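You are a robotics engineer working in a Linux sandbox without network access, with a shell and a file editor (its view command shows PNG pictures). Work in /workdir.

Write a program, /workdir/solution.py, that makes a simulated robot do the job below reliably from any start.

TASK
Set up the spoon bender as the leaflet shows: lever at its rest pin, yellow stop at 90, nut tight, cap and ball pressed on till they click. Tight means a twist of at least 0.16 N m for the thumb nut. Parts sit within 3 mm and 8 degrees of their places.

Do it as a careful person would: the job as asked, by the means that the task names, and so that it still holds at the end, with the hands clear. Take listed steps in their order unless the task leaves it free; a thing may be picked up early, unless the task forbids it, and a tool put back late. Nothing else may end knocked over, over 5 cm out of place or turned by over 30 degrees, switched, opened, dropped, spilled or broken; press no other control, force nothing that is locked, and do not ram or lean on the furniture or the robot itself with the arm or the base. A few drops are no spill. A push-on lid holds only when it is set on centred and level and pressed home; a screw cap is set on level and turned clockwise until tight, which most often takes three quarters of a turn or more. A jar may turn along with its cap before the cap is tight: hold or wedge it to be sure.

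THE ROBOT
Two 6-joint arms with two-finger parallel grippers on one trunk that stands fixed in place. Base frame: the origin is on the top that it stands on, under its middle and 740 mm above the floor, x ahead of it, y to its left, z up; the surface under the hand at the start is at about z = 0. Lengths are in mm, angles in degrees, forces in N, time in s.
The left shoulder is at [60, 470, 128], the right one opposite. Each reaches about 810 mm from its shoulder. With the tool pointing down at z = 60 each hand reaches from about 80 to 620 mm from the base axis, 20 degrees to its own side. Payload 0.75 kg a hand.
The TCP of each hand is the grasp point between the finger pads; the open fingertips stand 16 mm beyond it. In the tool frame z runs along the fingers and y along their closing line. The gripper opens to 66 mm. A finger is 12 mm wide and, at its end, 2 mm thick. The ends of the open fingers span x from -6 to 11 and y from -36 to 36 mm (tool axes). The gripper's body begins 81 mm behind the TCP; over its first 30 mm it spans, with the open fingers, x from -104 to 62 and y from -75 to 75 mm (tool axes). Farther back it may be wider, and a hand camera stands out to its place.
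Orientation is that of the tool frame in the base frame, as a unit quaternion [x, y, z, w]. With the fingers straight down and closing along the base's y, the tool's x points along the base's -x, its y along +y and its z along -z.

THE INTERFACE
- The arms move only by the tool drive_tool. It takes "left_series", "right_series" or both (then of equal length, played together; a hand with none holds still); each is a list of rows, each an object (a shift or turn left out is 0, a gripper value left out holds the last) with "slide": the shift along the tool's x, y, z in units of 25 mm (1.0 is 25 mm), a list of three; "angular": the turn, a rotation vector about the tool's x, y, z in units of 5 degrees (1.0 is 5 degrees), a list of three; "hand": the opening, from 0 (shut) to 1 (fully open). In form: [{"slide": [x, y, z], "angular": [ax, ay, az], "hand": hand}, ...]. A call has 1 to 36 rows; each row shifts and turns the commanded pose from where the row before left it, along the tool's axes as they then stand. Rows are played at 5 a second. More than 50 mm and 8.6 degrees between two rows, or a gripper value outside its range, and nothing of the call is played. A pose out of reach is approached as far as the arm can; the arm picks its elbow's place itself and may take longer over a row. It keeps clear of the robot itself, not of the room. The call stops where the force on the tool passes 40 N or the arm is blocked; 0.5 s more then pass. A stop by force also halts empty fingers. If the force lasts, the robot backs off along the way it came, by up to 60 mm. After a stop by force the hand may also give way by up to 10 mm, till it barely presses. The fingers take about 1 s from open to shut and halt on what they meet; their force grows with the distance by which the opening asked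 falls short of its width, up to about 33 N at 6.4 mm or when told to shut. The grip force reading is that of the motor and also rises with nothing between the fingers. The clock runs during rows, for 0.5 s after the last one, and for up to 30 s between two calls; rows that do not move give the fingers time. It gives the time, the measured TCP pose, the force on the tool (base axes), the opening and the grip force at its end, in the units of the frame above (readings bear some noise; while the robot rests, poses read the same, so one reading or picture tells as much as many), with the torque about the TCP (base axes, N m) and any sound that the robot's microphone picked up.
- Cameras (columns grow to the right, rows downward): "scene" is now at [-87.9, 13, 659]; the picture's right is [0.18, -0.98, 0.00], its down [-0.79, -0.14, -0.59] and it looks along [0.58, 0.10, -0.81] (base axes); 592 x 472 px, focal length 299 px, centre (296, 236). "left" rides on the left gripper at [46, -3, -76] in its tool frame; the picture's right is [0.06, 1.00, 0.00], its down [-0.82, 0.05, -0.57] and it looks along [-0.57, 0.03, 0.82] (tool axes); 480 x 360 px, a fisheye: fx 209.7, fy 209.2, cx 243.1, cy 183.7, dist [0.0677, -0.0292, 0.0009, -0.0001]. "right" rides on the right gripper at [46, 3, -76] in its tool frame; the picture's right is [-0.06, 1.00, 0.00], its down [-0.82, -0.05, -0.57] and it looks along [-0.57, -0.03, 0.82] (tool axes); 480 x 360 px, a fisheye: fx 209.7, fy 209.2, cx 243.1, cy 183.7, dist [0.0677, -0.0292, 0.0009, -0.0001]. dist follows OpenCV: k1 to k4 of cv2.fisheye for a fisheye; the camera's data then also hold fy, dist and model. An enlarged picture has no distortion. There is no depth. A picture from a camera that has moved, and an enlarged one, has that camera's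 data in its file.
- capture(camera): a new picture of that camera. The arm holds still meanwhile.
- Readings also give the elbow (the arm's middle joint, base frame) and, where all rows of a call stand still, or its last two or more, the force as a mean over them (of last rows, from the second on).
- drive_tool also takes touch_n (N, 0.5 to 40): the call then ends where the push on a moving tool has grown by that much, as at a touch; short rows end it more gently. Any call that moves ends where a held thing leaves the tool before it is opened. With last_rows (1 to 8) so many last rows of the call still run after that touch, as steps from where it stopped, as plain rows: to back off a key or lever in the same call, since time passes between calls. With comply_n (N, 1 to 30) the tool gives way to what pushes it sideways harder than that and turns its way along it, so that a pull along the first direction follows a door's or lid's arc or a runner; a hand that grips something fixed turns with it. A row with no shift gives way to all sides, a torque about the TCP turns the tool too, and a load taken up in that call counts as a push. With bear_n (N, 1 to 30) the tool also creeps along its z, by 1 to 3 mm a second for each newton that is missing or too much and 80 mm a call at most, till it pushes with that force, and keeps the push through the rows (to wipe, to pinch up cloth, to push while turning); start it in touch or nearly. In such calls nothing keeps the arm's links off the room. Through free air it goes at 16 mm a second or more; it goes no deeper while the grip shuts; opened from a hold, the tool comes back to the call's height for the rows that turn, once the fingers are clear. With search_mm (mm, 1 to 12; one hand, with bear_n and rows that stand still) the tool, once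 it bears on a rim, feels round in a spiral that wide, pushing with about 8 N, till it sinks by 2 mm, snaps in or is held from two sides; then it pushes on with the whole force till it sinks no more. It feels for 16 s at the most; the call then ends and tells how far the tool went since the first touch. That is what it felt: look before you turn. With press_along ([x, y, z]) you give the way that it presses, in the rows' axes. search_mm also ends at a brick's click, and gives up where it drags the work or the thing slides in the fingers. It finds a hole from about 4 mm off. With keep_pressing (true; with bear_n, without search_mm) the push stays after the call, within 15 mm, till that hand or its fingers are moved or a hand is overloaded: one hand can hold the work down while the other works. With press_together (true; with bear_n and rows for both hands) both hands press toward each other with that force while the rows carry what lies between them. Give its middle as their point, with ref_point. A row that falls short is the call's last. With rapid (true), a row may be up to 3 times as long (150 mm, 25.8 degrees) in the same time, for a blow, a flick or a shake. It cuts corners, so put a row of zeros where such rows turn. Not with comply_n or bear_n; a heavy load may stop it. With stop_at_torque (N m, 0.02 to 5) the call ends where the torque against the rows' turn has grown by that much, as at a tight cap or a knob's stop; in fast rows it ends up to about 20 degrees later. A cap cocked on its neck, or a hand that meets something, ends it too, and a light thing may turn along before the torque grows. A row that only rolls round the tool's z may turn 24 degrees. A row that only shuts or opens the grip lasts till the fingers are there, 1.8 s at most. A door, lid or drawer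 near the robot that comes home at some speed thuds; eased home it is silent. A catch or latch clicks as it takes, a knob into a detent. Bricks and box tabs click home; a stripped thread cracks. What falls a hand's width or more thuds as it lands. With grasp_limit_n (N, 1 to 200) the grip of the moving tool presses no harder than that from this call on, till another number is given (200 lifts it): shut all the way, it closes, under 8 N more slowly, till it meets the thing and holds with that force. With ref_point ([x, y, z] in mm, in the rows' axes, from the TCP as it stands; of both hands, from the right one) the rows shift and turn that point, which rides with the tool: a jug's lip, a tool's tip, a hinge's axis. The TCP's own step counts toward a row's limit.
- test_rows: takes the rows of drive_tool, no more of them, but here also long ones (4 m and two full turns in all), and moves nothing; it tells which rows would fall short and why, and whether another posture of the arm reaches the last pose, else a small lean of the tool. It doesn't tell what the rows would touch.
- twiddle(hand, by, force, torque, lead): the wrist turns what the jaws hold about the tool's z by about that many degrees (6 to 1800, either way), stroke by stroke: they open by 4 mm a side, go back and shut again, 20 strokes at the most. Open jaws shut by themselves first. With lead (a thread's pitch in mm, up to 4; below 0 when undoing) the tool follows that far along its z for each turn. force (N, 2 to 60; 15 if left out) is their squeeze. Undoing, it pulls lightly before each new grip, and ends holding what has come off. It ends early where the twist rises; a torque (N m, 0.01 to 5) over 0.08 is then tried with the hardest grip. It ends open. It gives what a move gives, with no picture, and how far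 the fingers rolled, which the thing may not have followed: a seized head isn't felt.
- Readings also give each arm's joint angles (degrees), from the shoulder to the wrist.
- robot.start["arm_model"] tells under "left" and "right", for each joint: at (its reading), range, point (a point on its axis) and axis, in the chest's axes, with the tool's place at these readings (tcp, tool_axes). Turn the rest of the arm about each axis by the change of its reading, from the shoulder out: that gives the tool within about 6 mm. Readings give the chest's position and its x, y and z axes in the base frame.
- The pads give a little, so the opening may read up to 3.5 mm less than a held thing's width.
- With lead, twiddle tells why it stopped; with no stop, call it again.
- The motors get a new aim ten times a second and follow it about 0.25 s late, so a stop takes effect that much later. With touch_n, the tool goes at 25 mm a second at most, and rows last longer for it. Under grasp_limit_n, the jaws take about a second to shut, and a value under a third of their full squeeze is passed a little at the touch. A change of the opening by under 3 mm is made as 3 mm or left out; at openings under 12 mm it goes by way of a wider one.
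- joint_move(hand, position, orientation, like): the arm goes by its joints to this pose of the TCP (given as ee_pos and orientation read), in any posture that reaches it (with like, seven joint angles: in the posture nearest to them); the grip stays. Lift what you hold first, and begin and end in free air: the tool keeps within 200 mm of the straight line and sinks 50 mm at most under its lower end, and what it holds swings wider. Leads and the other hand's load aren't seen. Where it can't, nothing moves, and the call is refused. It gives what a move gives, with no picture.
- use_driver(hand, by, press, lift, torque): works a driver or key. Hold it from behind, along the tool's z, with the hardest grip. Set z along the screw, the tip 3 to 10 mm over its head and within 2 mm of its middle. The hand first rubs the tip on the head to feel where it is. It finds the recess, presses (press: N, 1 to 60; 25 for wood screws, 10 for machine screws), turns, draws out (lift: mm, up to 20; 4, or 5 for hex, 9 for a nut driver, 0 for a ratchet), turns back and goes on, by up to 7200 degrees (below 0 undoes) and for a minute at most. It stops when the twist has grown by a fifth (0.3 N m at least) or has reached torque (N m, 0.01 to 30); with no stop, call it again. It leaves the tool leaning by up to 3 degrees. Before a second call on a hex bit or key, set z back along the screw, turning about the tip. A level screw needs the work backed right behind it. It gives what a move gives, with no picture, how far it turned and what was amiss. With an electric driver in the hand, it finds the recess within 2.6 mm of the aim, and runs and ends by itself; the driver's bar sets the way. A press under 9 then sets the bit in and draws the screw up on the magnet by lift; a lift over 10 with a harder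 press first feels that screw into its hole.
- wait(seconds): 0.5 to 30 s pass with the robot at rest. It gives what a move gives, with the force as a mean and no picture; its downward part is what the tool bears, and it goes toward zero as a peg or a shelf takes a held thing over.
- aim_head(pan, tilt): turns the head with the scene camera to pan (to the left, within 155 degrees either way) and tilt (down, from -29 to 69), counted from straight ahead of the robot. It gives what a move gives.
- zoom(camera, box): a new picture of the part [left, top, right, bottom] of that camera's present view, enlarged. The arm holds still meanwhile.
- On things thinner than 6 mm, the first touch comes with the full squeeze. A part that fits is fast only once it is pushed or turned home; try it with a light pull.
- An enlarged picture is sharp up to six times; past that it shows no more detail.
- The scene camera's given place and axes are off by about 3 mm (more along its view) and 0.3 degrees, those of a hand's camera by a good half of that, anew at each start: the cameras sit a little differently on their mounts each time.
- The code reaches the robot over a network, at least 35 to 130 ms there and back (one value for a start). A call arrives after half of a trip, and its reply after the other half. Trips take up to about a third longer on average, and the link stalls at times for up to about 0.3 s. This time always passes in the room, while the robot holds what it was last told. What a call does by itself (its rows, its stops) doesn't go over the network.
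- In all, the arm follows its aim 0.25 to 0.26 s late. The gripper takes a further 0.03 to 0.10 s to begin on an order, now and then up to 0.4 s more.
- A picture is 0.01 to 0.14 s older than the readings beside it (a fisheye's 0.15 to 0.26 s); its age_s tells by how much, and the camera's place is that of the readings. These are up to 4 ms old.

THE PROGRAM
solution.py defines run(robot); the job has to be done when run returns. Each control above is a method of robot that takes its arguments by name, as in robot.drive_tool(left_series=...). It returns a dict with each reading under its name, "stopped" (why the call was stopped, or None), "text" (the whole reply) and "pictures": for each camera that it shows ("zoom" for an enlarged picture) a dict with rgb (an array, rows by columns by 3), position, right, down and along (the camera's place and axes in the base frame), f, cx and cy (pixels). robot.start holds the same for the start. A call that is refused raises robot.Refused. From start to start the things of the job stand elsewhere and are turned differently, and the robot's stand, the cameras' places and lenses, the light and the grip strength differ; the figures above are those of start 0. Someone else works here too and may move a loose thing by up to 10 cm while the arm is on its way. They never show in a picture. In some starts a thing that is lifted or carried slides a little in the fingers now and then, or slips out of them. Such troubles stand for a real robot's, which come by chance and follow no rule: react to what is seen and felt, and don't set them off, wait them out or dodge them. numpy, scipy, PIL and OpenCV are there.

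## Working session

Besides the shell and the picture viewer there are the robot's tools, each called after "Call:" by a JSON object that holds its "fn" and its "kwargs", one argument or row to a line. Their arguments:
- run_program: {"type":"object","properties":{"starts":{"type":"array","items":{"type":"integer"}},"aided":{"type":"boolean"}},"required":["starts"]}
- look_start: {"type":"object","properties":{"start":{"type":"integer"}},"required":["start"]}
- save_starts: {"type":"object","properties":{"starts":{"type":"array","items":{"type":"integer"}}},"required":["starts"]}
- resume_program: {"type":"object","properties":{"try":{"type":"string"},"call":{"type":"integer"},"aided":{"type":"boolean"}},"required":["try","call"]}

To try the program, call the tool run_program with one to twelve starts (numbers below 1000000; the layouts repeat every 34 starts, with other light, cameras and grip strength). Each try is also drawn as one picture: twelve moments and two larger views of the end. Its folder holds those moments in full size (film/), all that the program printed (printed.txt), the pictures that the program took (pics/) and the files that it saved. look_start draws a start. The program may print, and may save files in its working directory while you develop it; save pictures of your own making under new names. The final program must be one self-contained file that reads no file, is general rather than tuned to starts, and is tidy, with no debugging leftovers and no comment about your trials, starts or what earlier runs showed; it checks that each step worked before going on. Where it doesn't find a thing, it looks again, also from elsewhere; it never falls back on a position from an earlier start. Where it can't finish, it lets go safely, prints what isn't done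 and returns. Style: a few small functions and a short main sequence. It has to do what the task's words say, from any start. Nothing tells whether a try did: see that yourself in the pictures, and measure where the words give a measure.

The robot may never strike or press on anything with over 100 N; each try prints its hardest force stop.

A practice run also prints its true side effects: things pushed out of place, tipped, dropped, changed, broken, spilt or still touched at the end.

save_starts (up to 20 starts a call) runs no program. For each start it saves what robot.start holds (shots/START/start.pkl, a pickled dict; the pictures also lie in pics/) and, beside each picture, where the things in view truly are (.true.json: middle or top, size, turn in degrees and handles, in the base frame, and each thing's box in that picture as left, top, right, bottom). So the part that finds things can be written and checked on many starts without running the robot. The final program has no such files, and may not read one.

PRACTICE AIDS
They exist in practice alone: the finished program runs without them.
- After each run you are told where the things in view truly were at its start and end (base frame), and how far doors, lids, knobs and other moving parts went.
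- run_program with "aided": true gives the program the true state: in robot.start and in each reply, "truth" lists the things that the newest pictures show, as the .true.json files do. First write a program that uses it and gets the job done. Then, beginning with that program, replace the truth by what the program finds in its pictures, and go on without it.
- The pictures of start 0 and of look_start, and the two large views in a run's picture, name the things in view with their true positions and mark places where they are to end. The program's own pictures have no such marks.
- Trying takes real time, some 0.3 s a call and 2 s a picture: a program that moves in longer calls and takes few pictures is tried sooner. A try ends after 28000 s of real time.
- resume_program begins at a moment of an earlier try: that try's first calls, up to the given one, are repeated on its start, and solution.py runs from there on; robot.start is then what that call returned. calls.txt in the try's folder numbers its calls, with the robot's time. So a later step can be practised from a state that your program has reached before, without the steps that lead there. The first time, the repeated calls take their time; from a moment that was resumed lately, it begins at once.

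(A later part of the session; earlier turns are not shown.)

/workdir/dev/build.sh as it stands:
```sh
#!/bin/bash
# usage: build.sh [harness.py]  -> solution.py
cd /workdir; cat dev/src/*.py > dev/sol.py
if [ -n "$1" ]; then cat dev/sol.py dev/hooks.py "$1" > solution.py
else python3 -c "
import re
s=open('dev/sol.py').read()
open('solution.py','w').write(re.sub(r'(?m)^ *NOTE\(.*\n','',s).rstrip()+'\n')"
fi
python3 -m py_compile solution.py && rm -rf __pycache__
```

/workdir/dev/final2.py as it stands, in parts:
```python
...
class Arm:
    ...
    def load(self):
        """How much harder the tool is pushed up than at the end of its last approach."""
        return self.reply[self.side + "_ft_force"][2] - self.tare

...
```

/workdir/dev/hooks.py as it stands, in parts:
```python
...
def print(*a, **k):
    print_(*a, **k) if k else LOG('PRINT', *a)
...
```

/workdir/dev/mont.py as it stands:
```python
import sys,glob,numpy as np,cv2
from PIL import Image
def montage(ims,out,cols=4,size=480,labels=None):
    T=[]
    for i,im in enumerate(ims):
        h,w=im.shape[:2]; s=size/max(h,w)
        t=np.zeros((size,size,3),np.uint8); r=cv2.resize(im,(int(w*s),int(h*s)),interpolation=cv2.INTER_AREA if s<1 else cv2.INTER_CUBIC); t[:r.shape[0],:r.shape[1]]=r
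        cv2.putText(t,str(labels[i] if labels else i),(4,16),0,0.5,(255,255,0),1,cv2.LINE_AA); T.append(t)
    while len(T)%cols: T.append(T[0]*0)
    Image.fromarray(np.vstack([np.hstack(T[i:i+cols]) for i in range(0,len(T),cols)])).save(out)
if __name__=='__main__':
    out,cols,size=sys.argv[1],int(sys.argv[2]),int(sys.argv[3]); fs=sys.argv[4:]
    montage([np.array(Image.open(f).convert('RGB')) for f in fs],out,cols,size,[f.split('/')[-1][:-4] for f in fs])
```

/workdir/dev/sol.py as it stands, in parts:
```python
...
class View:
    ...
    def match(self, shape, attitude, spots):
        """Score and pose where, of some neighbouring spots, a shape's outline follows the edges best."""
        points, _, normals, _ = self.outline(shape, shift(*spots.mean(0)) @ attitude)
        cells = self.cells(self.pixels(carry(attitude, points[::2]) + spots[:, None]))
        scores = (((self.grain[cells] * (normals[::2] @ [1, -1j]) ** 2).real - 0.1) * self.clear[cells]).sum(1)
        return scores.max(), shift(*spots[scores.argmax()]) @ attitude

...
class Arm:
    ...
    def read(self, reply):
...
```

Call:
{"fn": "run_program", "kwargs": {
  "starts": [104,108,110,114,116,119]
}}

```text
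start 104: the program ran to its end; ended at 1220 s after 765 calls; force stops 0; side effects: none; picture: runs/044_start104/film.png
truly, at the start (base frame, mm): spacer ring middle [206.0, 421.0, 4.0], turned -53.0 degrees; bending lever middle [263.0, -54.0, 22.0], turned 0.0 degrees; forming die middle [108.0, 138.0, 12.0], turned -32.0 degrees; roller middle [420.0, 172.0, 12.0], turned 147.0 degrees; tall stop middle [418.0, -50.0, 29.0], turned 2.0 degrees; angle stop middle [277.0, -161.0, 21.0], turned -47.0 degrees; thumb nut middle [219.0, 266.0, 12.0], turned 36.0 degrees; push cap middle [120.0, -46.0, 8.0], turned 88.0 degrees; ball handle middle [176.0, 16.0, 15.0], turned 179.0 degrees; leaflet middle [574.0, -540.0, 133.0], turned -90.0 degrees; long tube middle [330.0, -340.0, 10.0], turned 0.0 degrees; long tube middle [350.0, -280.0, 10.0], turned 0.0 degrees; short tube middle [430.0, -220.0, 10.0], turned 0.0 degrees; short tube middle [310.0, -220.0, 10.0], turned 0.0 degrees; clamp bar middle [320.0, -740.0, 6.0], turned -90.0 degrees; locating stop middle [392.0, -807.0, 29.0], turned -90.0 degrees
truly, at the end (base frame, mm): spacer ring middle [275.0, 130.0, 34.0], turned 67.0 degrees; bending lever middle [275.0, 58.0, 60.0], turned -90.0 degrees; forming die middle [275.0, 130.0, 60.0], turned -1.0 degrees; roller middle [275.0, 92.0, 60.0], turned -62.0 degrees; tall stop middle [239.0, 172.0, 43.0], turned 3.0 degrees; angle stop middle [336.0, 152.0, 35.0], turned -54.0 degrees; thumb nut middle [275.0, 130.0, 85.0], turned -50.0 degrees; push cap middle [275.0, 93.0, 81.0], turned 150.0 degrees; ball handle middle [275.0, -15.0, 73.0], turned 46.0 degrees; long tube middle [330.0, -340.0, 10.0], turned 0.0 degrees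; long tube middle [350.0, -280.0, 10.0], turned 0.0 degrees; short tube middle [310.0, -220.0, 10.0], turned 0.0 degrees; leaflet middle [574.0, -540.0, 133.0], turned -90.0 degrees; short tube middle [430.0, -220.0, 10.0], turned 0.0 degrees; short stop rack middle [410.0, -140.0, 10.0], turned -90.0 degrees; clamp bar middle [320.0, -740.0, 6.0], turned -90.0 degrees

start 108: the program ran to its end; ended at 1074 s after 675 calls; force stops 0; side effects: none; picture: runs/044_start108/film.png
truly, at the start (base frame, mm): spacer ring middle [77.0, 336.0, 4.0], turned -59.0 degrees; bending lever middle [321.0, -55.0, 22.0], turned 4.0 degrees; forming die middle [396.0, 129.0, 12.0], turned -86.0 degrees; roller middle [207.0, 327.0, 12.0], turned 84.0 degrees; tall stop middle [482.0, -135.0, 33.0], turned -78.0 degrees; angle stop middle [346.0, -108.0, 21.0], turned -143.0 degrees; thumb nut middle [329.0, 267.0, 12.0], turned 1.0 degrees; push cap middle [100.0, 25.0, 8.0], turned 17.0 degrees; ball handle middle [411.0, 46.0, 15.0], turned -100.0 degrees; short tube middle [310.0, -220.0, 10.0], turned 0.0 degrees; short stop rack middle [457.0, -140.0, 10.0], turned -78.0 degrees; leaflet middle [571.0, 119.0, 133.0], turned -89.0 degrees; short tube middle [430.0, -220.0, 10.0], turned 0.0 degrees; long tube middle [350.0, -280.0, 10.0], turned 0.0 degrees; long tube middle [330.0, -340.0, 10.0], turned 0.0 degrees
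truly, at the end (base frame, mm): spacer ring middle [275.0, 130.0, 34.0], turned 119.0 degrees; bending lever middle [275.0, 58.0, 60.0], turned -90.0 degrees; forming die middle [275.0, 130.0, 60.0], turned -174.0 degrees; roller middle [275.0, 93.0, 60.0], turned -6.0 degrees; tall stop middle [239.0, 172.0, 43.0], turned -18.0 degrees; angle stop middle [336.0, 152.0, 35.0], turned -172.0 degrees; thumb nut middle [275.0, 130.0, 85.0], turned -53.0 degrees; push cap middle [275.0, 93.0, 81.0], turned 48.0 degrees; ball handle middle [275.0, -15.0, 73.0], turned 58.0 degrees; long tube middle [330.0, -340.0, 10.0], turned 0.0 degrees; long tube middle [350.0, -280.0, 10.0], turned 0.0 degrees; short tube middle [310.0, -220.0, 10.0], turned 0.0 degrees; leaflet middle [574.0, -540.0, 133.0], turned -90.0 degrees; short tube middle [430.0, -220.0, 10.0], turned 0.0 degrees; clamp bar middle [320.0, -740.0, 6.0], turned -90.0 degrees; short stop rack middle [455.0, -142.0, 10.0], turned -80.0 degrees

start 110: the program ran to its end; ended at 1240 s after 813 calls; force stops 0; side effects: none; picture: runs/044_start110/film.png
truly, at the start (base frame, mm): spacer ring middle [141.0, 341.0, 4.0], turned 127.0 degrees; bending lever middle [258.0, -63.0, 22.0], turned -23.0 degrees; forming die middle [333.0, 441.0, 12.0], turned -52.0 degrees; roller middle [85.0, 168.0, 12.0], turned -121.0 degrees; tall stop middle [507.0, -77.0, 29.0], turned -133.0 degrees; angle stop middle [379.0, -46.0, 8.0], turned -160.0 degrees; thumb nut middle [314.0, 341.0, 12.0], turned 132.0 degrees; push cap middle [210.0, -187.0, 8.0], turned -170.0 degrees; ball handle middle [330.0, -169.0, 15.0], turned -94.0 degrees; leaflet middle [574.0, -540.0, 133.0], turned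 -90.0 degrees; long tube middle [330.0, -340.0, 10.0], turned 0.0 degrees; long tube middle [350.0, -280.0, 10.0], turned 0.0 degrees; short tube middle [430.0, -220.0, 10.0], turned 0.0 degrees; short tube middle [310.0, -220.0, 10.0], turned 0.0 degrees; clamp bar middle [320.0, -740.0, 6.0], turned -90.0 degrees; locating stop middle [392.0, -807.0, 29.0], turned -90.0 degrees
truly, at the end (base frame, mm): spacer ring middle [275.0, 130.0, 34.0], turned 68.0 degrees; bending lever middle [274.0, 58.0, 60.0], turned -91.0 degrees; forming die middle [275.0, 130.0, 60.0], turned -111.0 degrees; roller middle [275.0, 92.0, 60.0], turned 149.0 degrees; tall stop middle [239.0, 172.0, 43.0], turned -133.0 degrees; angle stop middle [336.0, 152.0, 35.0], turned -109.0 degrees; thumb nut middle [275.0, 130.0, 85.0], turned 106.0 degrees; push cap middle [275.0, 93.0, 81.0], turned -172.0 degrees; ball handle middle [273.0, -15.0, 73.0], turned 89.0 degrees; long tube middle [330.0, -340.0, 10.0], turned 0.0 degrees; long tube middle [350.0, -280.0, 10.0], turned 0.0 degrees; short tube middle [310.0, -220.0, 10.0], turned 0.0 degrees; leaflet middle [574.0, -540.0, 133.0], turned -90.0 degrees; leaflet middle [510.0, 212.0, 133.0], turned -79.0 degrees; short tube middle [430.0, -220.0, 10.0], turned 0.0 degrees; clamp bar middle [320.0, -740.0, 6.0], turned -90.0 degrees

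start 114: the program ran to its end; ended at 1466 s after 816 calls; force stops 0; side effects: none; picture: runs/044_start114/film.png
truly, at the start (base frame, mm): spacer ring middle [188.0, 165.0, 4.0], turned -137.0 degrees; bending lever middle [303.0, -123.0, 22.0], turned 176.0 degrees; forming die middle [464.0, 108.0, 12.0], turned -71.0 degrees; roller middle [442.0, 270.0, 12.0], turned 129.0 degrees; tall stop middle [483.0, -142.0, 33.0], turned -88.0 degrees; angle stop middle [433.0, -144.0, 25.0], turned -88.0 degrees; thumb nut middle [382.0, 302.0, 12.0], turned 15.0 degrees; push cap middle [185.0, -109.0, 8.0], turned 68.0 degrees; ball handle middle [578.0, -140.0, 15.0], turned 68.0 degrees; short stop rack middle [458.0, -143.0, 10.0], turned -88.0 degrees; short tube middle [360.0, -220.0, 10.0], turned 0.0 degrees; short tube middle [480.0, -220.0, 10.0], turned 0.0 degrees; long tube middle [400.0, -280.0, 10.0], turned 0.0 degrees; leaflet middle [624.0, 112.0, 133.0], turned -91.0 degrees; long tube middle [380.0, -340.0, 10.0], turned 0.0 degrees
truly, at the end (base frame, mm): spacer ring middle [325.0, 130.0, 34.0], turned -106.0 degrees; bending lever middle [325.0, 58.0, 60.0], turned -90.0 degrees; forming die middle [325.0, 130.0, 60.0], turned 168.0 degrees; roller middle [325.0, 93.0, 60.0], turned 161.0 degrees; tall stop middle [289.0, 172.0, 43.0], turned 94.0 degrees; angle stop middle [386.0, 152.0, 35.0], turned -143.0 degrees; thumb nut middle [325.0, 130.0, 85.0], turned -97.0 degrees; push cap middle [325.0, 93.0, 81.0], turned -24.0 degrees; ball handle middle [325.0, -15.0, 73.0], turned 32.0 degrees; long tube middle [380.0, -340.0, 10.0], turned 0.0 degrees; long tube middle [400.0, -280.0, 10.0], turned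 0.0 degrees; short tube middle [360.0, -220.0, 10.0], turned 0.0 degrees; short tube middle [480.0, -220.0, 10.0], turned 0.0 degrees; leaflet middle [624.0, -540.0, 133.0], turned -90.0 degrees; clamp bar middle [370.0, -740.0, 6.0], turned -90.0 degrees; short stop rack middle [450.0, -146.0, 10.0], turned -87.0 degrees

start 116: the program ran to its end; ended at 1121 s after 695 calls; force stops 0; side effects: none; picture: runs/044_start116/film.png
truly, at the start (base frame, mm): spacer ring middle [271.0, 393.0, 4.0], turned -150.0 degrees; bending lever middle [363.0, 0.0, 22.0], turned -3.0 degrees; forming die middle [245.0, 190.0, 12.0], turned -82.0 degrees; roller middle [286.0, -60.0, 12.0], turned 109.0 degrees; tall stop middle [509.0, -149.0, 12.0], turned 9.0 degrees; angle stop middle [359.0, -73.0, 21.0], turned 71.0 degrees; thumb nut middle [395.0, 347.0, 12.0], turned -88.0 degrees; push cap middle [189.0, -59.0, 8.0], turned 107.0 degrees; ball handle middle [141.0, 46.0, 15.0], turned -29.0 degrees; leaflet middle [624.0, -490.0, 133.0], turned -90.0 degrees; long tube middle [380.0, -290.0, 10.0], turned 0.0 degrees; clamp bar middle [370.0, -690.0, 6.0], turned -90.0 degrees; long tube middle [400.0, -231.0, 10.0], turned 0.0 degrees; locating stop middle [442.0, -757.0, 29.0], turned -90.0 degrees; short tube middle [477.0, -194.0, 10.0], turned -24.0 degrees; locating stop middle [498.0, -757.0, 29.0], turned -90.0 degrees
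truly, at the end (base frame, mm): spacer ring middle [325.0, 180.0, 34.0], turned -90.0 degrees; bending lever middle [324.0, 109.0, 60.0], turned -91.0 degrees; forming die middle [325.0, 180.0, 60.0], turned -173.0 degrees; roller middle [324.0, 144.0, 60.0], turned 18.0 degrees; tall stop middle [289.0, 222.0, 43.0], turned -58.0 degrees; angle stop middle [386.0, 202.0, 35.0], turned 73.0 degrees; thumb nut middle [325.0, 180.0, 85.0], turned 69.0 degrees; push cap middle [324.0, 143.0, 81.0], turned -162.0 degrees; ball handle middle [323.0, 35.0, 73.0], turned 75.0 degrees; long tube middle [380.0, -290.0, 10.0], turned 0.0 degrees; long tube middle [400.0, -231.0, 10.0], turned 0.0 degrees; leaflet middle [624.0, -490.0, 133.0], turned -90.0 degrees; short tube middle [360.0, -170.0, 10.0], turned 0.0 degrees; clamp bar middle [370.0, -690.0, 6.0], turned -90.0 degrees; short tube middle [476.0, -194.0, 10.0], turned -24.0 degrees; locating stop middle [442.0, -757.0, 29.0], turned -90.0 degrees

start 119: the program ran to its end; ended at 1078 s after 702 calls; force stops 0; side effects: none; picture: runs/044_start119/film.png
truly, at the start (base frame, mm): spacer ring middle [402.0, 310.0, 4.0], turned 92.0 degrees; bending lever middle [344.0, -6.0, 22.0], turned 8.0 degrees; forming die middle [446.0, 446.0, 12.0], turned 79.0 degrees; roller middle [215.0, 122.0, 12.0], turned -67.0 degrees; tall stop middle [477.0, -32.0, 29.0], turned 63.0 degrees; angle stop middle [338.0, -72.0, 21.0], turned -102.0 degrees; thumb nut middle [248.0, 382.0, 12.0], turned -66.0 degrees; push cap middle [303.0, -121.0, 8.0], turned -36.0 degrees; ball handle middle [180.0, -25.0, 15.0], turned 11.0 degrees; leaflet middle [624.0, -490.0, 133.0], turned -90.0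 degrees; long tube middle [380.0, -290.0, 10.0], turned 0.0 degrees; clamp bar middle [370.0, -690.0, 6.0], turned -90.0 degrees; long tube middle [400.0, -230.0, 10.0], turned 0.0 degrees; locating stop middle [442.0, -757.0, 29.0], turned -90.0 degrees; short tube middle [360.0, -170.0, 10.0], turned 0.0 degrees; short tube middle [480.0, -170.0, 10.0], turned 0.0 degrees
truly, at the end (base frame, mm): spacer ring middle [325.0, 180.0, 34.0], turned 120.0 degrees; bending lever middle [325.0, 109.0, 60.0], turned -90.0 degrees; forming die middle [325.0, 180.0, 60.0], turned -13.0 degrees; roller middle [325.0, 143.0, 60.0], turned -37.0 degrees; tall stop middle [289.0, 222.0, 43.0], turned 3.0 degrees; angle stop middle [386.0, 202.0, 35.0], turned -163.0 degrees; thumb nut middle [325.0, 180.0, 85.0], turned 95.0 degrees; push cap middle [325.0, 143.0, 81.0], turned -153.0 degrees; ball handle middle [325.0, 35.0, 73.0], turned 101.0 degrees; long tube middle [380.0, -290.0, 10.0], turned 0.0 degrees; long tube middle [400.0, -230.0, 10.0], turned 0.0 degrees; leaflet middle [624.0, -490.0, 133.0], turned -90.0 degrees; clamp bar middle [370.0, -690.0, 6.0], turned -90.0 degrees; short tube middle [360.0, -170.0, 10.0], turned 0.0 degrees; short tube middle [480.0, -170.0, 10.0], turned 0.0 degrees; locating stop middle [442.0, -757.0, 29.0], turned -90.0 degrees
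```

```bash
cd /workdir; cp dev/final2.py solution.py; grep -H "PRINT" runs/044_*/log.txt | grep -v "is set up" | cut -c10-; for d in runs/043_* runs/044_*; do echo -n "$d: "; grep -E "^  lever" $d/log.txt | awk '{printf "%s ", $2}'; echo; done; python3 - <<'EOF'
import json,glob
f=sorted(glob.glob('/workdir/shots/*/pics/*scene*.true.json'))[0]; d=json.load(open(f)); print(f, type(d), list(d)[:6] if isinstance(d,dict) else '')
t=d['things'] if isinstance(d,dict) else d
print([x for x in t if 'lever' in x['name']])
print({k:v for k,v in d.items() if k!='things'} if isinstance(d,dict) else '')
EOF
```

```text
start104/log.txt:PRINT the part slipped out of the fingers
start114/log.txt:PRINT the spacer ring is not where it was seen
start116/log.txt:PRINT the grip missed the spacer ring
start119/log.txt:PRINT the grip missed the roller
runs/043_start122: 2.78 -0.79 -0.85 0.05 -0.02 -0.02 0.12 0.03 0.06 -0.34 -0.18 -0.34 -0.31 -0.33 -0.32 
runs/043_start123: 3.51 -0.01 -0.02 -0.07 -0.06 -0.08 -0.16 -0.06 -0.07 -0.09 1.47 1.51 1.62 -0.40 -0.47 
runs/043_start124: 3.12 0.15 0.16 0.18 0.16 0.17 0.18 -0.27 -0.02 -0.35 -0.04 -0.02 -0.05 
runs/043_start125: 1.74 -0.04 -0.08 -0.09 -0.10 -0.09 -0.04 0.01 0.02 0.29 0.34 0.31 0.31 
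runs/043_start127: 2.53 -0.21 -0.25 -0.20 -0.30 -0.24 -0.29 -0.29 -0.12 -0.17 -0.15 -0.16 -0.17 
runs/043_start132: 1.76 1.20 1.34 0.79 -0.19 -0.22 -0.29 -0.36 -0.28 -0.32 -0.89 -0.89 -0.77 1.72 1.74 1.70 -0.65 -0.48 
runs/044_start104: 2.14 -0.82 -0.83 -0.82 -0.87 -0.90 -0.82 -0.84 -0.77 -0.85 -0.93 -0.93 0.09 0.10 
runs/044_start108: 8.39 -0.41 -0.48 -0.51 -0.55 -0.54 -0.48 -0.49 -0.61 -0.34 -0.21 -0.04 -0.04 
runs/044_start110: 1.41 0.45 -0.04 -0.06 -0.01 -0.01 0.00 -0.00 0.02 0.01 -0.16 0.37 0.29 0.46 -0.79 -0.67 
runs/044_start114: 2.59 -0.02 -0.05 0.01 0.01 -0.05 0.05 0.01 0.01 0.04 1.06 1.09 1.07 0.10 0.14 
runs/044_start116: 7.38 -0.06 -0.08 -0.09 28.60 -0.01 -0.01 -0.03 -0.03 -0.06 -0.69 -0.68 -0.72 -0.92 -0.66 
runs/044_start119: 5.39 0.14 0.11 0.07 0.10 0.06 0.09 0.16 0.14 0.15 -0.01 -0.01 -0.06 -0.03 
/workdir/shots/0/pics/000_scene.true.json <class 'dict'> ['time_s', 'things']
[{'name': 'bending lever', 'centre': [407.0, -8.0, 22.0], 'size': [177.0, 30.0, 44.0], 'yaw': 2.0, 'tilt': 0, 'foot_top_z': [0.0, 44.0], 'box': [328, 206, 344, 263]}]
{'time_s': 0.0}
```

View /workdir/runs/044_start116/film.png

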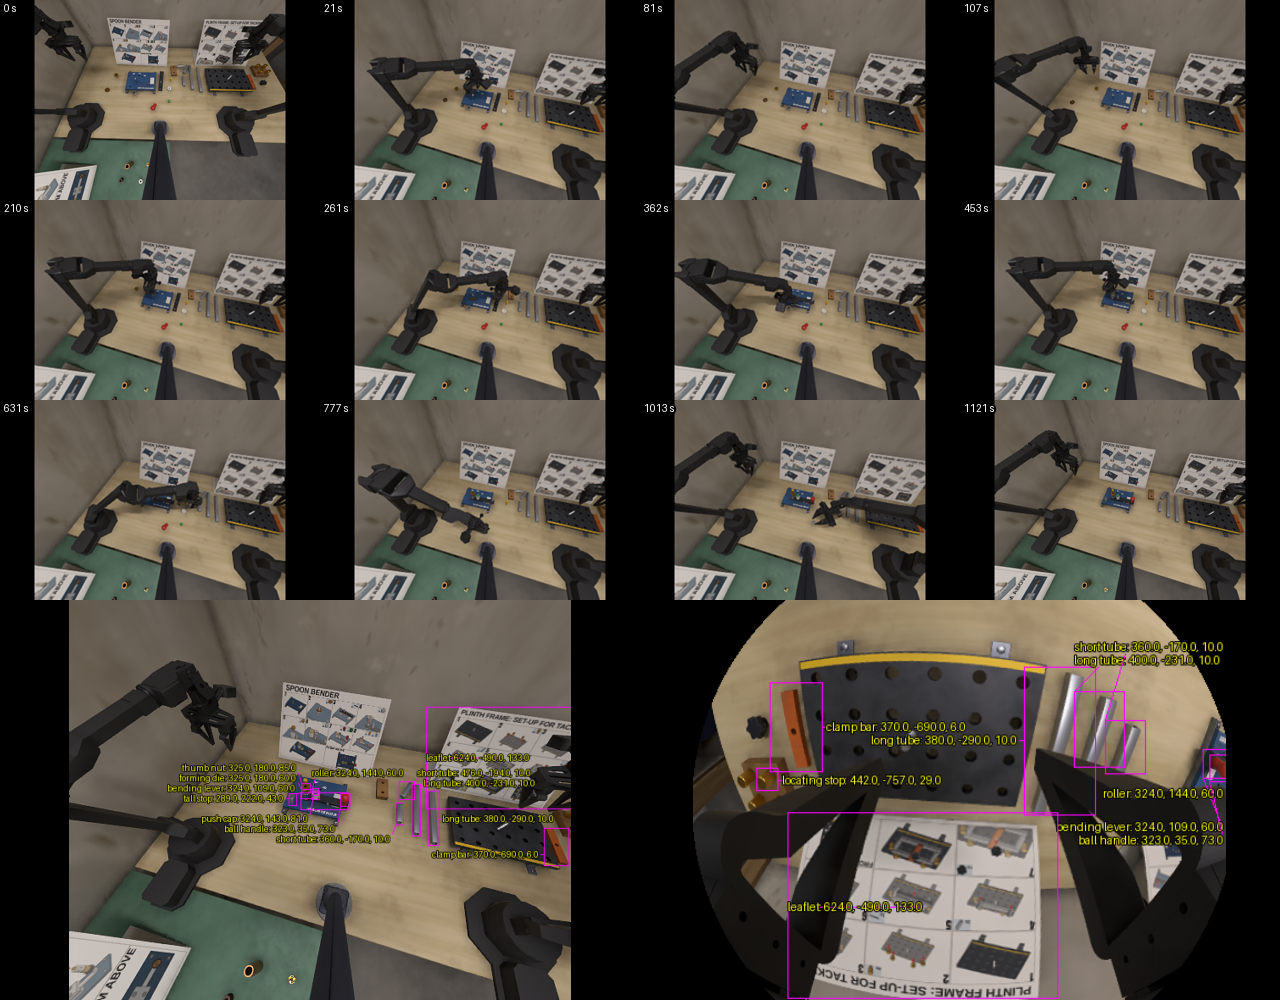

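```bash
cd /workdir && grep -B9 -A6 "lever 28" runs/044_start116/log.txt | cut -c1-150; echo; grep -B4 -A9 "not where it was seen" runs/044_start114/log.txt | cut -c1-260; n=$(grep "lever 28" runs/044_start116/log.txt | awk '{print substr($3,2)}'); python3 dev/mont.py view/m.png 4 380 runs/044_start116/v0$((n-1))*.jpg runs/044_start116/v0$n*.jpg $(ls runs/044_start114/v0*ring*.jpg | head -2)
```

```text
  seat [-0.29  0.19  0.1  -0.01 -0.    0.  ]
  lever -0.08 v53 sup 0.98
state 345 roller
== roller 0 t 623.9
  close v54 sup 0.98
  moved [-1.71  0.64 -0.45] [ 0.01  0.04 -0.  ] 
 take left w 26 slant 5 tilt 5 to [324.76 135.96  48.01] 0
  held v55 sup 0.95 [ 4.65  0.23 19.47] [-0.12 -0.14  2.04 -0.27  0.21 -0.  ] w 24.4
  lever -0.09 v57 sup 0.23
  lever 28.60 v57 sup 0.20
  held v58 sup 0.87 [ 4.67 -0.21 19.51] [-0.01 -0.44 -0.04  0.13  0.25 -0.  ] w 24.4
  entry [ 0.65  0.35 37.48] [ 0.25  0.35 -0.41]
  stuck [ 0.87  0.51 -0.06] [1.4, 0.2, 7.9] 24.4
  lever -0.01 v60 sup 0.87
  close v59 sup 0.75
  seat [-1.02  0.08  1.31  0.01  0.03  0.  ]

survey {'handle': (556, -127, 11, 81), 'cap': (183, -113, 0, 0), 'angle': (435, -147, -1, 0), 'nut': (378, 300, 0, 0), 'ring': (184, 162, 0, 0), 'lever': (372, -130, 0, 0), 'roller': (438, 268, 0, 0), 'die': (460, 106, 0, 0), 'stop': (486, -145, -1, 0)} 12145
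  close v15 sup 0.88
  moved [-2.37 17.05  0.91] [ 0. -0. -0.] REPLAN
  close v16 sup 0.12
PRINT the spacer ring is not where it was seen
state 47 spacer ring
== spacer ring 1 t 136.5
  close v17 sup 0.20
  seat [ 1.82  0.46 29.62  0.   -0.   -0.  ]
survey {'handle': (556, -127, 11, 80), 'cap': (183, -113, 0, 0), 'angle': (435, -147, -1, 0), 'nut': (378, 300, 0, 0), 'ring': (166, 235, 0, 0), 'lever': (372, -130, 0, 0), 'roller': (438, 268, 0, 0), 'die': (460, 106, 0, 0), 'stop': (486, -145, -1, 0)} 12179
  close v21 sup 0.77
  moved [ 2.39  2.03 -0.97] [ 0.04  0.02 -0.  ] 
 take left w 34 slant 0 tilt 0 to [321.34 127.52  30.  ] 0
  held v22 sup 0.76 [ 1.78 -0.11 17.42] [-0.37 -0.37  1.08 -0.57  0.12  0.  ] w 32.3
```

View /workdir/view/m.png

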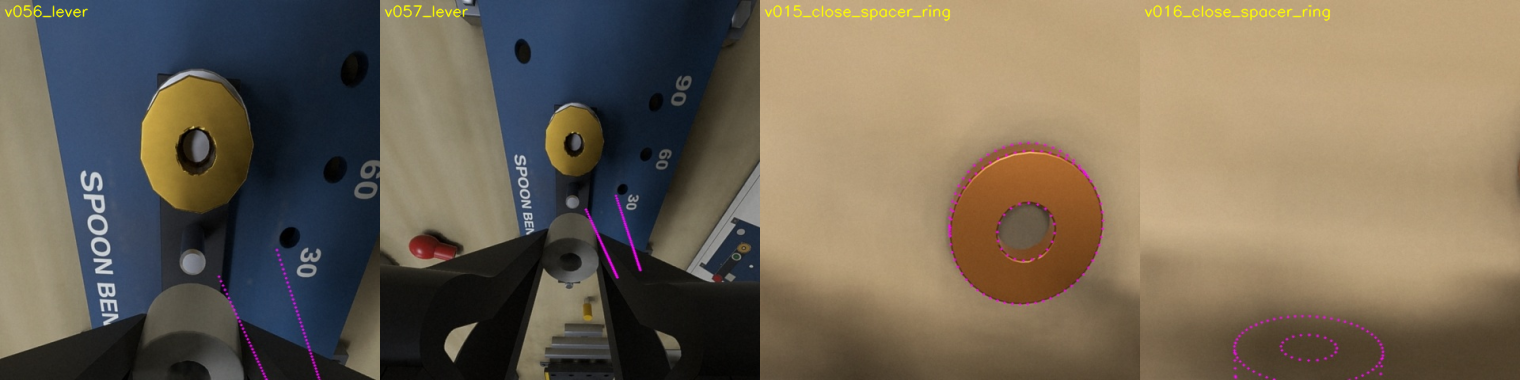

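```bash
cd /workdir && python3 - <<'EOF'
import glob,re,collections
n=0; C=collections.Counter()
for f in sorted(glob.glob('runs/0[2-4]*/log.txt')):
    t=open(f).read()
    if 'INJECT' in t or 'laid ' in t or '== tall stop' not in t and 'Not done' not in t: continue
    n+=1; name=None; last=''; seen=set()
    for l in t.splitlines():
        m=re.match(r'== (.*) \d+ t',l)
        if m: name=m[1]
        if l.startswith(' take'): last=' '.join(l.split()[1:8]); held=0
        if l.startswith('  held v'): held+=1
        if 'PRINT' in l and ('slipped' in l or 'not in the hand' in l):
            print(f.split('/')[1],name,last,'after',held,'looks'); C[name]+=1
print(n,C)
EOF
grep -A16 "slipped" runs/043_start127/log.txt | grep -E "take|close|survey|held|#" | cut -c1-170 | head -24
```

```text
022_start2 tall stop left w 24 slant 90 tilt 0 after 0 looks
026_start10 forming die left w 36 slant 0 tilt 0 after 0 looks
031_start36 bending lever left w 10 slant 5 tilt 5 after 0 looks
034_start69 bending lever left w 10 slant 0 tilt 0 after 1 looks
034_start70 thumb nut left w 30.5 slant 0 tilt 0 after 0 looks
037_start54 tall stop right w 24 slant 10 tilt 10 after 0 looks
037_start57 tall stop right w 24 slant 0 tilt 0 after 1 looks
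037_start57 tall stop left w 24 slant 0 tilt 0 after 0 looks
037_start58 angle stop right w 16 slant 0 tilt 0 after 2 looks
041_start28 ball handle left w 33 slant 40 tilt 41 after 1 looks
041_start28 angle stop left w 16 slant 0 tilt 0 after 0 looks
041_start28 tall stop right w 24 slant 50 tilt 40 after 0 looks
043_start127 angle stop right w 16 slant 0 tilt 0 after 1 looks
043_start127 angle stop right w 16 slant 40 tilt 40 after 0 looks
043_start127 angle stop right w 16 slant 40 tilt 40 after 1 looks
043_start127 angle stop right w 16 slant 50 tilt 30 after 2 looks
044_start104 angle stop left w 16 slant 0 tilt 0 after 1 looks
57 Counter({'angle stop': 7, 'tall stop': 5, 'bending lever': 2, 'forming die': 1, 'thumb nut': 1, 'ball handle': 1})
  close v89 sup 0.31
survey {'stop': (463, -157, -1, 0)} 14924
  close v107 sup 0.61
 take right w 16 slant 40 tilt 40 to [165.   55.   -0.6] 0
   # 661 {'stopped in row 6 (right hand)': 'the held thing left the tool; the commanded pose is now the measured o'}
survey {'stop': (463, -157, -1, 0)} 14972
  close v124 sup 0.59
 take right w 16 slant 40 tilt 40 to [165.   55.   -0.6] 0
  held v125 sup 0.58 [-14.59  -0.29  34.91] [ 1.47  0.35  2.56 -0.35  2.32 -0.  ] w 14.6
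   # 724 {'heard': 'thud', 'stopped in row 25 (right hand)': 'the held thing left the tool; the commanded pose is now the measured o'}
  close v126 sup 0.26
survey {'stop': (463, -157, -1, 0)} 14917
  close v144 sup 0.60
 take right w 16 slant 50 tilt 30 to [165.  -50.   -0.6] 0
  held v145 sup 0.78 [25.28 -0.89 27.58] [-3.64 -0.91  1.09 -0.73  4.8  -0.  ] w 14.6
  held v146 sup 0.84 [25.91 -1.02 27.33] [-0.57 -0.13 -0.36  0.19  3.4  -0.  ] w 14.6
   # 795 {'stopped in row 3 (right hand)': 'the held thing left the tool; the commanded pose is now the measured o'}
survey {'angle': (166, -41, -1, 0), 'stop': (463, -157, -1, 0)} 14847
  close v149 sup 0.89
 take left w 16 slant 0 tilt 0 to [335.59 152.16  14.  ] 0
  held v150 sup 0.78 [-0.25  0.82 36.6 ] [-2.1   0.17  1.48 -0.34  1.48 -0.  ] w 14.6
  held v153 sup 0.68 [ 0.32  0.5  36.56] [ 0.63 -0.17  0.06  0.13 -0.12 -0.  ] w 14.6
  close v154 sup 0.97
  close v156 sup 0.76
```

```bash
cd /workdir && dev/build.sh && cp solution.py dev/final3.py && rm -rf /tmp/src_final3 && cp -r dev/src /tmp/src_final3 && python3 dev/lint.py; wc -l solution.py; grep -nE "NOTE|SHOW|LOG|open\(|pickle|truth|trial|start [0-9]|sleep" solution.py; awk 'length>120' solution.py | wc -l; diff dev/final2.py solution.py | grep '^>' | cut -c1-130
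```

```text
unused def run
undefined set() lines 1514
1514 solution.py
0
>     """Stacked cylinders (radius, foot, top), perhaps with a bore (radius, mouths) and a dome (radius, z, foot)."""
>     def __init__(self, cylinders, bore=(0,), dome=(0, 0, 0)):
>         self.cylinders, self.bore, self.dome = cylinders, bore, dome
>         r, middle, foot = self.dome
>         return np.min(gaps + [np.maximum(np.hypot(rho, z - middle) - r, foot - z)], axis=0)
>         r, middle, foot = self.dome
>         if r:
>             sine, frame = r / norm(eye - [0, 0, middle]), shift(z=middle) @ pointing(eye - [0, 0, middle])
>             points, tangents = circle(r * np.sqrt(1 - sine ** 2), r * sine, 50 if foot < middle else 110)
>             points, tangents = carry(frame, points), tangents @ frame[:3, :3].T
>             edges.append((points[points[:, 2] > foot], tangents[points[:, 2] > foot]))
>     CAP: Part(Turned([(9, 0, 12.8)], (5.3, 0), (14.2, 1.8, 12.8)), 16, [Grip(shift(z=9), 18, reach=6.5)],
>     BALL: Part(Turned([(11, 0, 21)], (5.3, 0), (16.5, 33.5, 0)), 50, BALL_GRIPS,
> def fit_either_end(view, name, pose):
>     """A part's best fit near a pose or, if it lies on its side, near that pose turned end for end."""
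>     middle, ends = framing(name, pose)[0], [0] if abs(pose[2, 2]) > 0.9 or name in EITHER_WAY else [0, 180]
>     poses = [shift(*middle) @ turn("z", end) @ shift(*-middle) @ pose for end in ends]
>     return best_fit(view, name, [fit_near(view, name, start) for start in poses], lambda fit: fit.support - 0.25)
> 
> 
>     view = arm.look(*framing(name, pose))
>     same = (fit_near if laid else fit_either_end)(view, name, pose)
>     if fit is not same:
>         fit = fit_either_end(view, name, fit.pose)
>     slides = np.vstack([grid(4, 1) + aside * UP for aside in range(-2, 3)])[:, [0, 2, 1]] @ tool[:3, :3].T
> AT_REST = -0.2                           # the lever's angle at its rest pin
>         if abs(error) < 0.65:
```

Call:
{"fn": "run_program", "kwargs": {
  "starts": [32,33,137,139,141,143]
}}

```text
start 32: the program ran to its end; ended at 1223 s after 736 calls; force stops 0; side effects: none; picture: runs/045_start32/film.png
truly, at the start (base frame, mm): spacer ring middle [396.0, 282.0, 4.0], turned -150.0 degrees; bending lever middle [283.0, -49.0, 22.0], turned 0.0 degrees; forming die middle [326.0, 294.0, 12.0], turned 156.0 degrees; roller middle [122.0, 77.0, 12.0], turned -38.0 degrees; tall stop middle [311.0, -154.0, 33.0], turned -116.0 degrees; angle stop middle [411.0, -176.0, 21.0], turned -153.0 degrees; thumb nut middle [318.0, 413.0, 12.0], turned 11.0 degrees; push cap middle [141.0, -83.0, 8.0], turned -136.0 degrees; ball handle middle [399.0, 91.0, 15.0], turned -87.0 degrees; leaflet middle [574.0, -540.0, 133.0], turned -90.0 degrees; long tube middle [330.0, -340.0, 10.0], turned 0.0 degrees; long tube middle [350.0, -280.0, 10.0], turned 0.0 degrees; short tube middle [430.0, -220.0, 10.0], turned 0.0 degrees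; short tube middle [310.0, -220.0, 10.0], turned 0.0 degrees; clamp bar middle [320.0, -740.0, 6.0], turned -90.0 degrees; locating stop middle [392.0, -807.0, 29.0], turned -90.0 degrees
truly, at the end (base frame, mm): spacer ring middle [275.0, 130.0, 34.0], turned 64.0 degrees; bending lever middle [275.0, 58.0, 60.0], turned -90.0 degrees; forming die middle [275.0, 130.0, 60.0], turned -108.0 degrees; roller middle [275.0, 92.0, 60.0], turned 22.0 degrees; tall stop middle [239.0, 172.0, 43.0], turned -116.0 degrees; angle stop middle [336.0, 152.0, 35.0], turned 90.0 degrees; thumb nut middle [275.0, 130.0, 85.0], turned 170.0 degrees; push cap middle [275.0, 93.0, 81.0], turned 58.0 degrees; ball handle middle [276.0, -15.0, 73.0], turned 115.0 degrees; long tube middle [330.0, -340.0, 10.0], turned 0.0 degrees; long tube middle [350.0, -280.0, 10.0], turned 0.0 degrees; short tube middle [310.0, -220.0, 10.0], turned 0.0 degrees; leaflet middle [574.0, -540.0, 133.0], turned -90.0 degrees; short tube middle [430.0, -220.0, 10.0], turned 0.0 degrees; short stop rack middle [286.0, -146.0, 10.0], turned -121.0 degrees; clamp bar middle [320.0, -740.0, 6.0], turned -90.0 degrees
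The spoon bender is set up.

start 33: the program ran to its end; ended at 1295 s after 824 calls; force stops 0; side effects: none; picture: runs/045_start33/film.png
truly, at the start (base frame, mm): spacer ring middle [189.0, 67.0, 4.0], turned -178.0 degrees; bending lever middle [321.0, -74.0, 22.0], turned -8.0 degrees; forming die middle [225.0, 321.0, 12.0], turned 86.0 degrees; roller middle [289.0, 380.0, 12.0], turned 56.0 degrees; tall stop middle [537.0, -188.0, 29.0], turned 3.0 degrees; angle stop middle [286.0, -157.0, 21.0], turned -128.0 degrees; thumb nut middle [373.0, 262.0, 12.0], turned 15.0 degrees; push cap middle [114.0, -120.0, 8.0], turned -69.0 degrees; ball handle middle [404.0, 49.0, 15.0], turned -73.0 degrees; short stop rack middle [410.0, -140.0, 10.0], turned -90.0 degrees; short tube middle [310.0, -220.0, 10.0], turned 0.0 degrees; short tube middle [430.0, -220.0, 10.0], turned 0.0 degrees; long tube middle [350.0, -280.0, 10.0], turned 0.0 degrees; leaflet middle [547.0, 143.0, 133.0], turned -88.0 degrees; long tube middle [330.0, -340.0, 10.0], turned 0.0 degrees
truly, at the end (base frame, mm): spacer ring middle [275.0, 130.0, 34.0], turned -178.0 degrees; bending lever middle [274.0, 58.0, 60.0], turned -90.0 degrees; forming die middle [275.0, 130.0, 60.0], turned 28.0 degrees; roller middle [275.0, 92.0, 60.0], turned -64.0 degrees; tall stop middle [239.0, 172.0, 43.0], turned -57.0 degrees; angle stop middle [336.0, 152.0, 35.0], turned -8.0 degrees; thumb nut middle [275.0, 130.0, 85.0], turned 23.0 degrees; push cap middle [275.0, 93.0, 81.0], turned 111.0 degrees; ball handle middle [274.0, -15.0, 73.0], turned 75.0 degrees; long tube middle [330.0, -340.0, 10.0], turned 0.0 degrees; long tube middle [350.0, -280.0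, 10.0], turned 0.0 degrees; short tube middle [310.0, -220.0, 10.0], turned 0.0 degrees; leaflet middle [574.0, -540.0, 133.0], turned -90.0 degrees; short tube middle [430.0, -220.0, 10.0], turned 0.0 degrees; clamp bar middle [320.0, -740.0, 6.0], turned -90.0 degrees; short stop rack middle [410.0, -140.0, 10.0], turned -90.0 degrees
the grip missed the forming die
The spoon bender is set up.

start 137: the program ran to its end; ended at 1191 s after 729 calls; force stops 0; side effects: none; picture: runs/045_start137/film.png
truly, at the start (base frame, mm): spacer ring middle [182.0, 179.0, 4.0], turned 57.0 degrees; bending lever middle [344.0, 2.0, 22.0], turned 5.0 degrees; forming die middle [389.0, 391.0, 12.0], turned -175.0 degrees; roller middle [239.0, 410.0, 12.0], turned 82.0 degrees; tall stop middle [577.0, -72.0, 33.0], turned -97.0 degrees; angle stop middle [338.0, -98.0, 21.0], turned 88.0 degrees; thumb nut middle [245.0, 494.0, 12.0], turned 178.0 degrees; push cap middle [145.0, -58.0, 8.0], turned 172.0 degrees; ball handle middle [179.0, 81.0, 15.0], turned 116.0 degrees; leaflet middle [624.0, -490.0, 133.0], turned -90.0 degrees; long tube middle [380.0, -290.0, 10.0], turned 0.0 degrees; clamp bar middle [370.0, -690.0, 6.0], turned -90.0 degrees; long tube middle [400.0, -230.0, 10.0], turned 0.0 degrees; locating stop middle [442.0, -757.0, 29.0], turned -90.0 degrees; locating stop middle [498.0, -757.0, 29.0], turned -90.0 degrees; short tube middle [360.0, -170.0, 10.0], turned 0.0 degrees
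truly, at the end (base frame, mm): spacer ring middle [325.0, 180.0, 34.0], turned -149.0 degrees; bending lever middle [325.0, 108.0, 60.0], turned -90.0 degrees; forming die middle [325.0, 180.0, 60.0], turned 7.0 degrees; roller middle [325.0, 143.0, 60.0], turned 172.0 degrees; tall stop middle [289.0, 222.0, 43.0], turned -96.0 degrees; angle stop middle [386.0, 202.0, 35.0], turned 0.0 degrees; thumb nut middle [325.0, 180.0, 85.0], turned 95.0 degrees; push cap middle [325.0, 143.0, 81.0], turned 81.0 degrees; ball handle middle [325.0, 35.0, 73.0], turned 117.0 degrees; long tube middle [380.0, -290.0, 10.0], turned 0.0 degrees; long tube middle [400.0, -230.0, 10.0], turned 0.0 degrees; clamp bar middle [370.0, -690.0, 6.0], turned -90.0 degrees; leaflet middle [624.0, -490.0, 133.0], turned -90.0 degrees; short tube middle [360.0, -170.0, 10.0], turned 0.0 degrees; short tube middle [480.0, -170.0, 10.0], turned 0.0 degrees; leaflet middle [609.0, 208.0, 133.0], turned -88.0 degrees
the grip missed the spacer ring
The spoon bender is set up.

start 139: the program ran to its end; ended at 1165 s after 752 calls; force stops 0; side effects: none; picture: runs/045_start139/film.png
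truly, at the start (base frame, mm): spacer ring middle [445.0, 306.0, 4.0], turned -50.0 degrees; bending lever middle [364.0, 2.0, 22.0], turned -1.0 degrees; forming die middle [216.0, 433.0, 12.0], turned 117.0 degrees; roller middle [447.0, 116.0, 12.0], turned -93.0 degrees; tall stop middle [559.0, -155.0, 29.0], turned 151.0 degrees; angle stop middle [454.0, -49.0, 21.0], turned 27.0 degrees; thumb nut middle [246.0, 333.0, 12.0], turned -44.0 degrees; push cap middle [364.0, -74.0, 8.0], turned 104.0 degrees; ball handle middle [251.0, -85.0, 15.0], turned 136.0 degrees; leaflet middle [624.0, -490.0, 133.0], turned -90.0 degrees; long tube middle [380.0, -290.0, 10.0], turned 0.0 degrees; clamp bar middle [370.0, -690.0, 6.0], turned -90.0 degrees; long tube middle [400.0, -230.0, 10.0], turned 0.0 degrees; locating stop middle [442.0, -757.0, 29.0], turned -90.0 degrees; locating stop middle [498.0, -757.0, 29.0], turned -90.0 degrees; leaflet middle [619.0, 160.0, 133.0], turned -88.0 degrees
truly, at the end (base frame, mm): spacer ring middle [325.0, 180.0, 34.0], turned 133.0 degrees; bending lever middle [325.0, 108.0, 60.0], turned -90.0 degrees; forming die middle [325.0, 180.0, 60.0], turned 46.0 degrees; roller middle [325.0, 143.0, 60.0], turned 170.0 degrees; tall stop middle [289.0, 222.0, 43.0], turned 62.0 degrees; angle stop middle [386.0, 202.0, 35.0], turned -126.0 degrees; thumb nut middle [325.0, 180.0, 85.0], turned 53.0 degrees; push cap middle [325.0, 143.0, 81.0], turned -136.0 degrees; ball handle middle [325.0, 35.0, 73.0], turned 91.0 degrees; long tube middle [380.0, -290.0, 10.0], turned 0.0 degrees; long tube middle [400.0, -230.0, 10.0], turned 0.0 degrees; clamp bar middle [370.0, -690.0, 6.0], turned -90.0 degrees; short tube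 middle [360.0, -170.0, 10.0], turned 0.0 degrees; leaflet middle [624.0, -490.0, 133.0], turned -90.0 degrees; short tube middle [480.0, -170.0, 10.0], turned 0.0 degrees; locating stop middle [442.0, -757.0, 29.0], turned -90.0 degrees
The spoon bender is set up.

start 141: the program ran to its end; ended at 1136 s after 696 calls; force stops 0; side effects: none; picture: runs/045_start141/film.png
truly, at the start (base frame, mm): spacer ring middle [261.0, 275.0, 4.0], turned -107.0 degrees; bending lever middle [254.0, -47.0, 22.0], turned -3.0 degrees; forming die middle [392.0, 93.0, 12.0], turned -125.0 degrees; roller middle [118.0, 104.0, 12.0], turned -69.0 degrees; tall stop middle [320.0, -142.0, 33.0], turned -119.0 degrees; angle stop middle [399.0, -154.0, 21.0], turned 5.0 degrees; thumb nut middle [328.0, 314.0, 12.0], turned -44.0 degrees; push cap middle [176.0, -126.0, 8.0], turned -130.0 degrees; ball handle middle [605.0, -170.0, 15.0], turned -6.0 degrees; short stop rack middle [298.0, -130.0, 10.0], turned -119.0 degrees; short tube middle [310.0, -220.0, 10.0], turned 0.0 degrees; leaflet middle [545.0, 125.0, 133.0], turned -87.0 degrees; short tube middle [430.0, -220.0, 10.0], turned 0.0 degrees; long tube middle [350.0, -280.0, 10.0], turned 0.0 degrees; long tube middle [330.0, -340.0, 10.0], turned 0.0 degrees
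truly, at the end (base frame, mm): spacer ring middle [275.0, 130.0, 34.0], turned 42.0 degrees; bending lever middle [275.0, 58.0, 60.0], turned -90.0 degrees; forming die middle [275.0, 130.0, 60.0], turned 146.0 degrees; roller middle [275.0, 93.0, 60.0], turned 138.0 degrees; tall stop middle [239.0, 172.0, 43.0], turned -179.0 degrees; angle stop middle [336.0, 152.0, 35.0], turned 58.0 degrees; thumb nut middle [275.0, 130.0, 85.0], turned 100.0 degrees; push cap middle [275.0, 93.0, 81.0], turned -37.0 degrees; ball handle middle [275.0, -15.0, 73.0], turned 107.0 degrees; long tube middle [330.0, -340.0, 10.0], turned 0.0 degrees; long tube middle [350.0, -280.0, 10.0], turned 0.0 degrees; short tube middle [310.0, -220.0, 10.0], turned 0.0 degrees; leaflet middle [574.0, -540.0, 133.0], turned -90.0 degrees; short tube middle [430.0, -220.0, 10.0], turned 0.0 degrees; short stop rack middle [295.0, -132.0, 10.0], turned -124.0 degrees; clamp bar middle [320.0, -740.0, 6.0], turned -90.0 degrees
The spoon bender is set up.

start 143: the program ran to its end; ended at 1397 s after 824 calls; force stops 0; side effects: none; picture: runs/045_start143/film.png
truly, at the start (base frame, mm): spacer ring middle [229.0, 217.0, 4.0], turned -98.0 degrees; bending lever middle [308.0, -52.0, 22.0], turned -7.0 degrees; forming die middle [315.0, 390.0, 12.0], turned 111.0 degrees; roller middle [476.0, 46.0, 12.0], turned -10.0 degrees; tall stop middle [597.0, -120.0, 29.0], turned 164.0 degrees; angle stop middle [476.0, -42.0, 21.0], turned -112.0 degrees; thumb nut middle [469.0, 176.0, 12.0], turned -105.0 degrees; push cap middle [228.0, -166.0, 8.0], turned -95.0 degrees; ball handle middle [234.0, 111.0, 15.0], turned -176.0 degrees; short stop rack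 middle [460.0, -140.0, 10.0], turned -90.0 degrees; short tube middle [360.0, -220.0, 10.0], turned 0.0 degrees; short tube middle [480.0, -220.0, 10.0], turned 0.0 degrees; long tube middle [400.0, -280.0, 10.0], turned 0.0 degrees; leaflet middle [623.0, 135.0, 133.0], turned -90.0 degrees; long tube middle [380.0, -340.0, 10.0], turned 0.0 degrees
truly, at the end (base frame, mm): spacer ring middle [325.0, 130.0, 34.0], turned -134.0 degrees; bending lever middle [325.0, 58.0, 60.0], turned -90.0 degrees; forming die middle [325.0, 130.0, 60.0], turned 170.0 degrees; roller middle [325.0, 93.0, 60.0], turned -11.0 degrees; tall stop middle [289.0, 172.0, 43.0], turned 76.0 degrees; angle stop middle [386.0, 152.0, 35.0], turned 158.0 degrees; thumb nut middle [325.0, 130.0, 85.0], turned -158.0 degrees; push cap middle [325.0, 93.0, 81.0], turned 144.0 degrees; ball handle middle [325.0, -15.0, 73.0], turned 156.0 degrees; long tube middle [380.0, -340.0, 10.0], turned 0.0 degrees; long tube middle [400.0, -280.0, 10.0], turned 0.0 degrees; short tube middle [360.0, -220.0, 10.0], turned 0.0 degrees; short tube middle [480.0, -220.0, 10.0], turned 0.0 degrees; leaflet middle [624.0, -540.0, 133.0], turned -90.0 degrees; clamp bar middle [370.0, -740.0, 6.0], turned -90.0 degrees; short stop rack middle [460.0, -140.0, 10.0], turned -90.0 degrees
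the grip missed the spacer ring
The spoon bender is set up.
```

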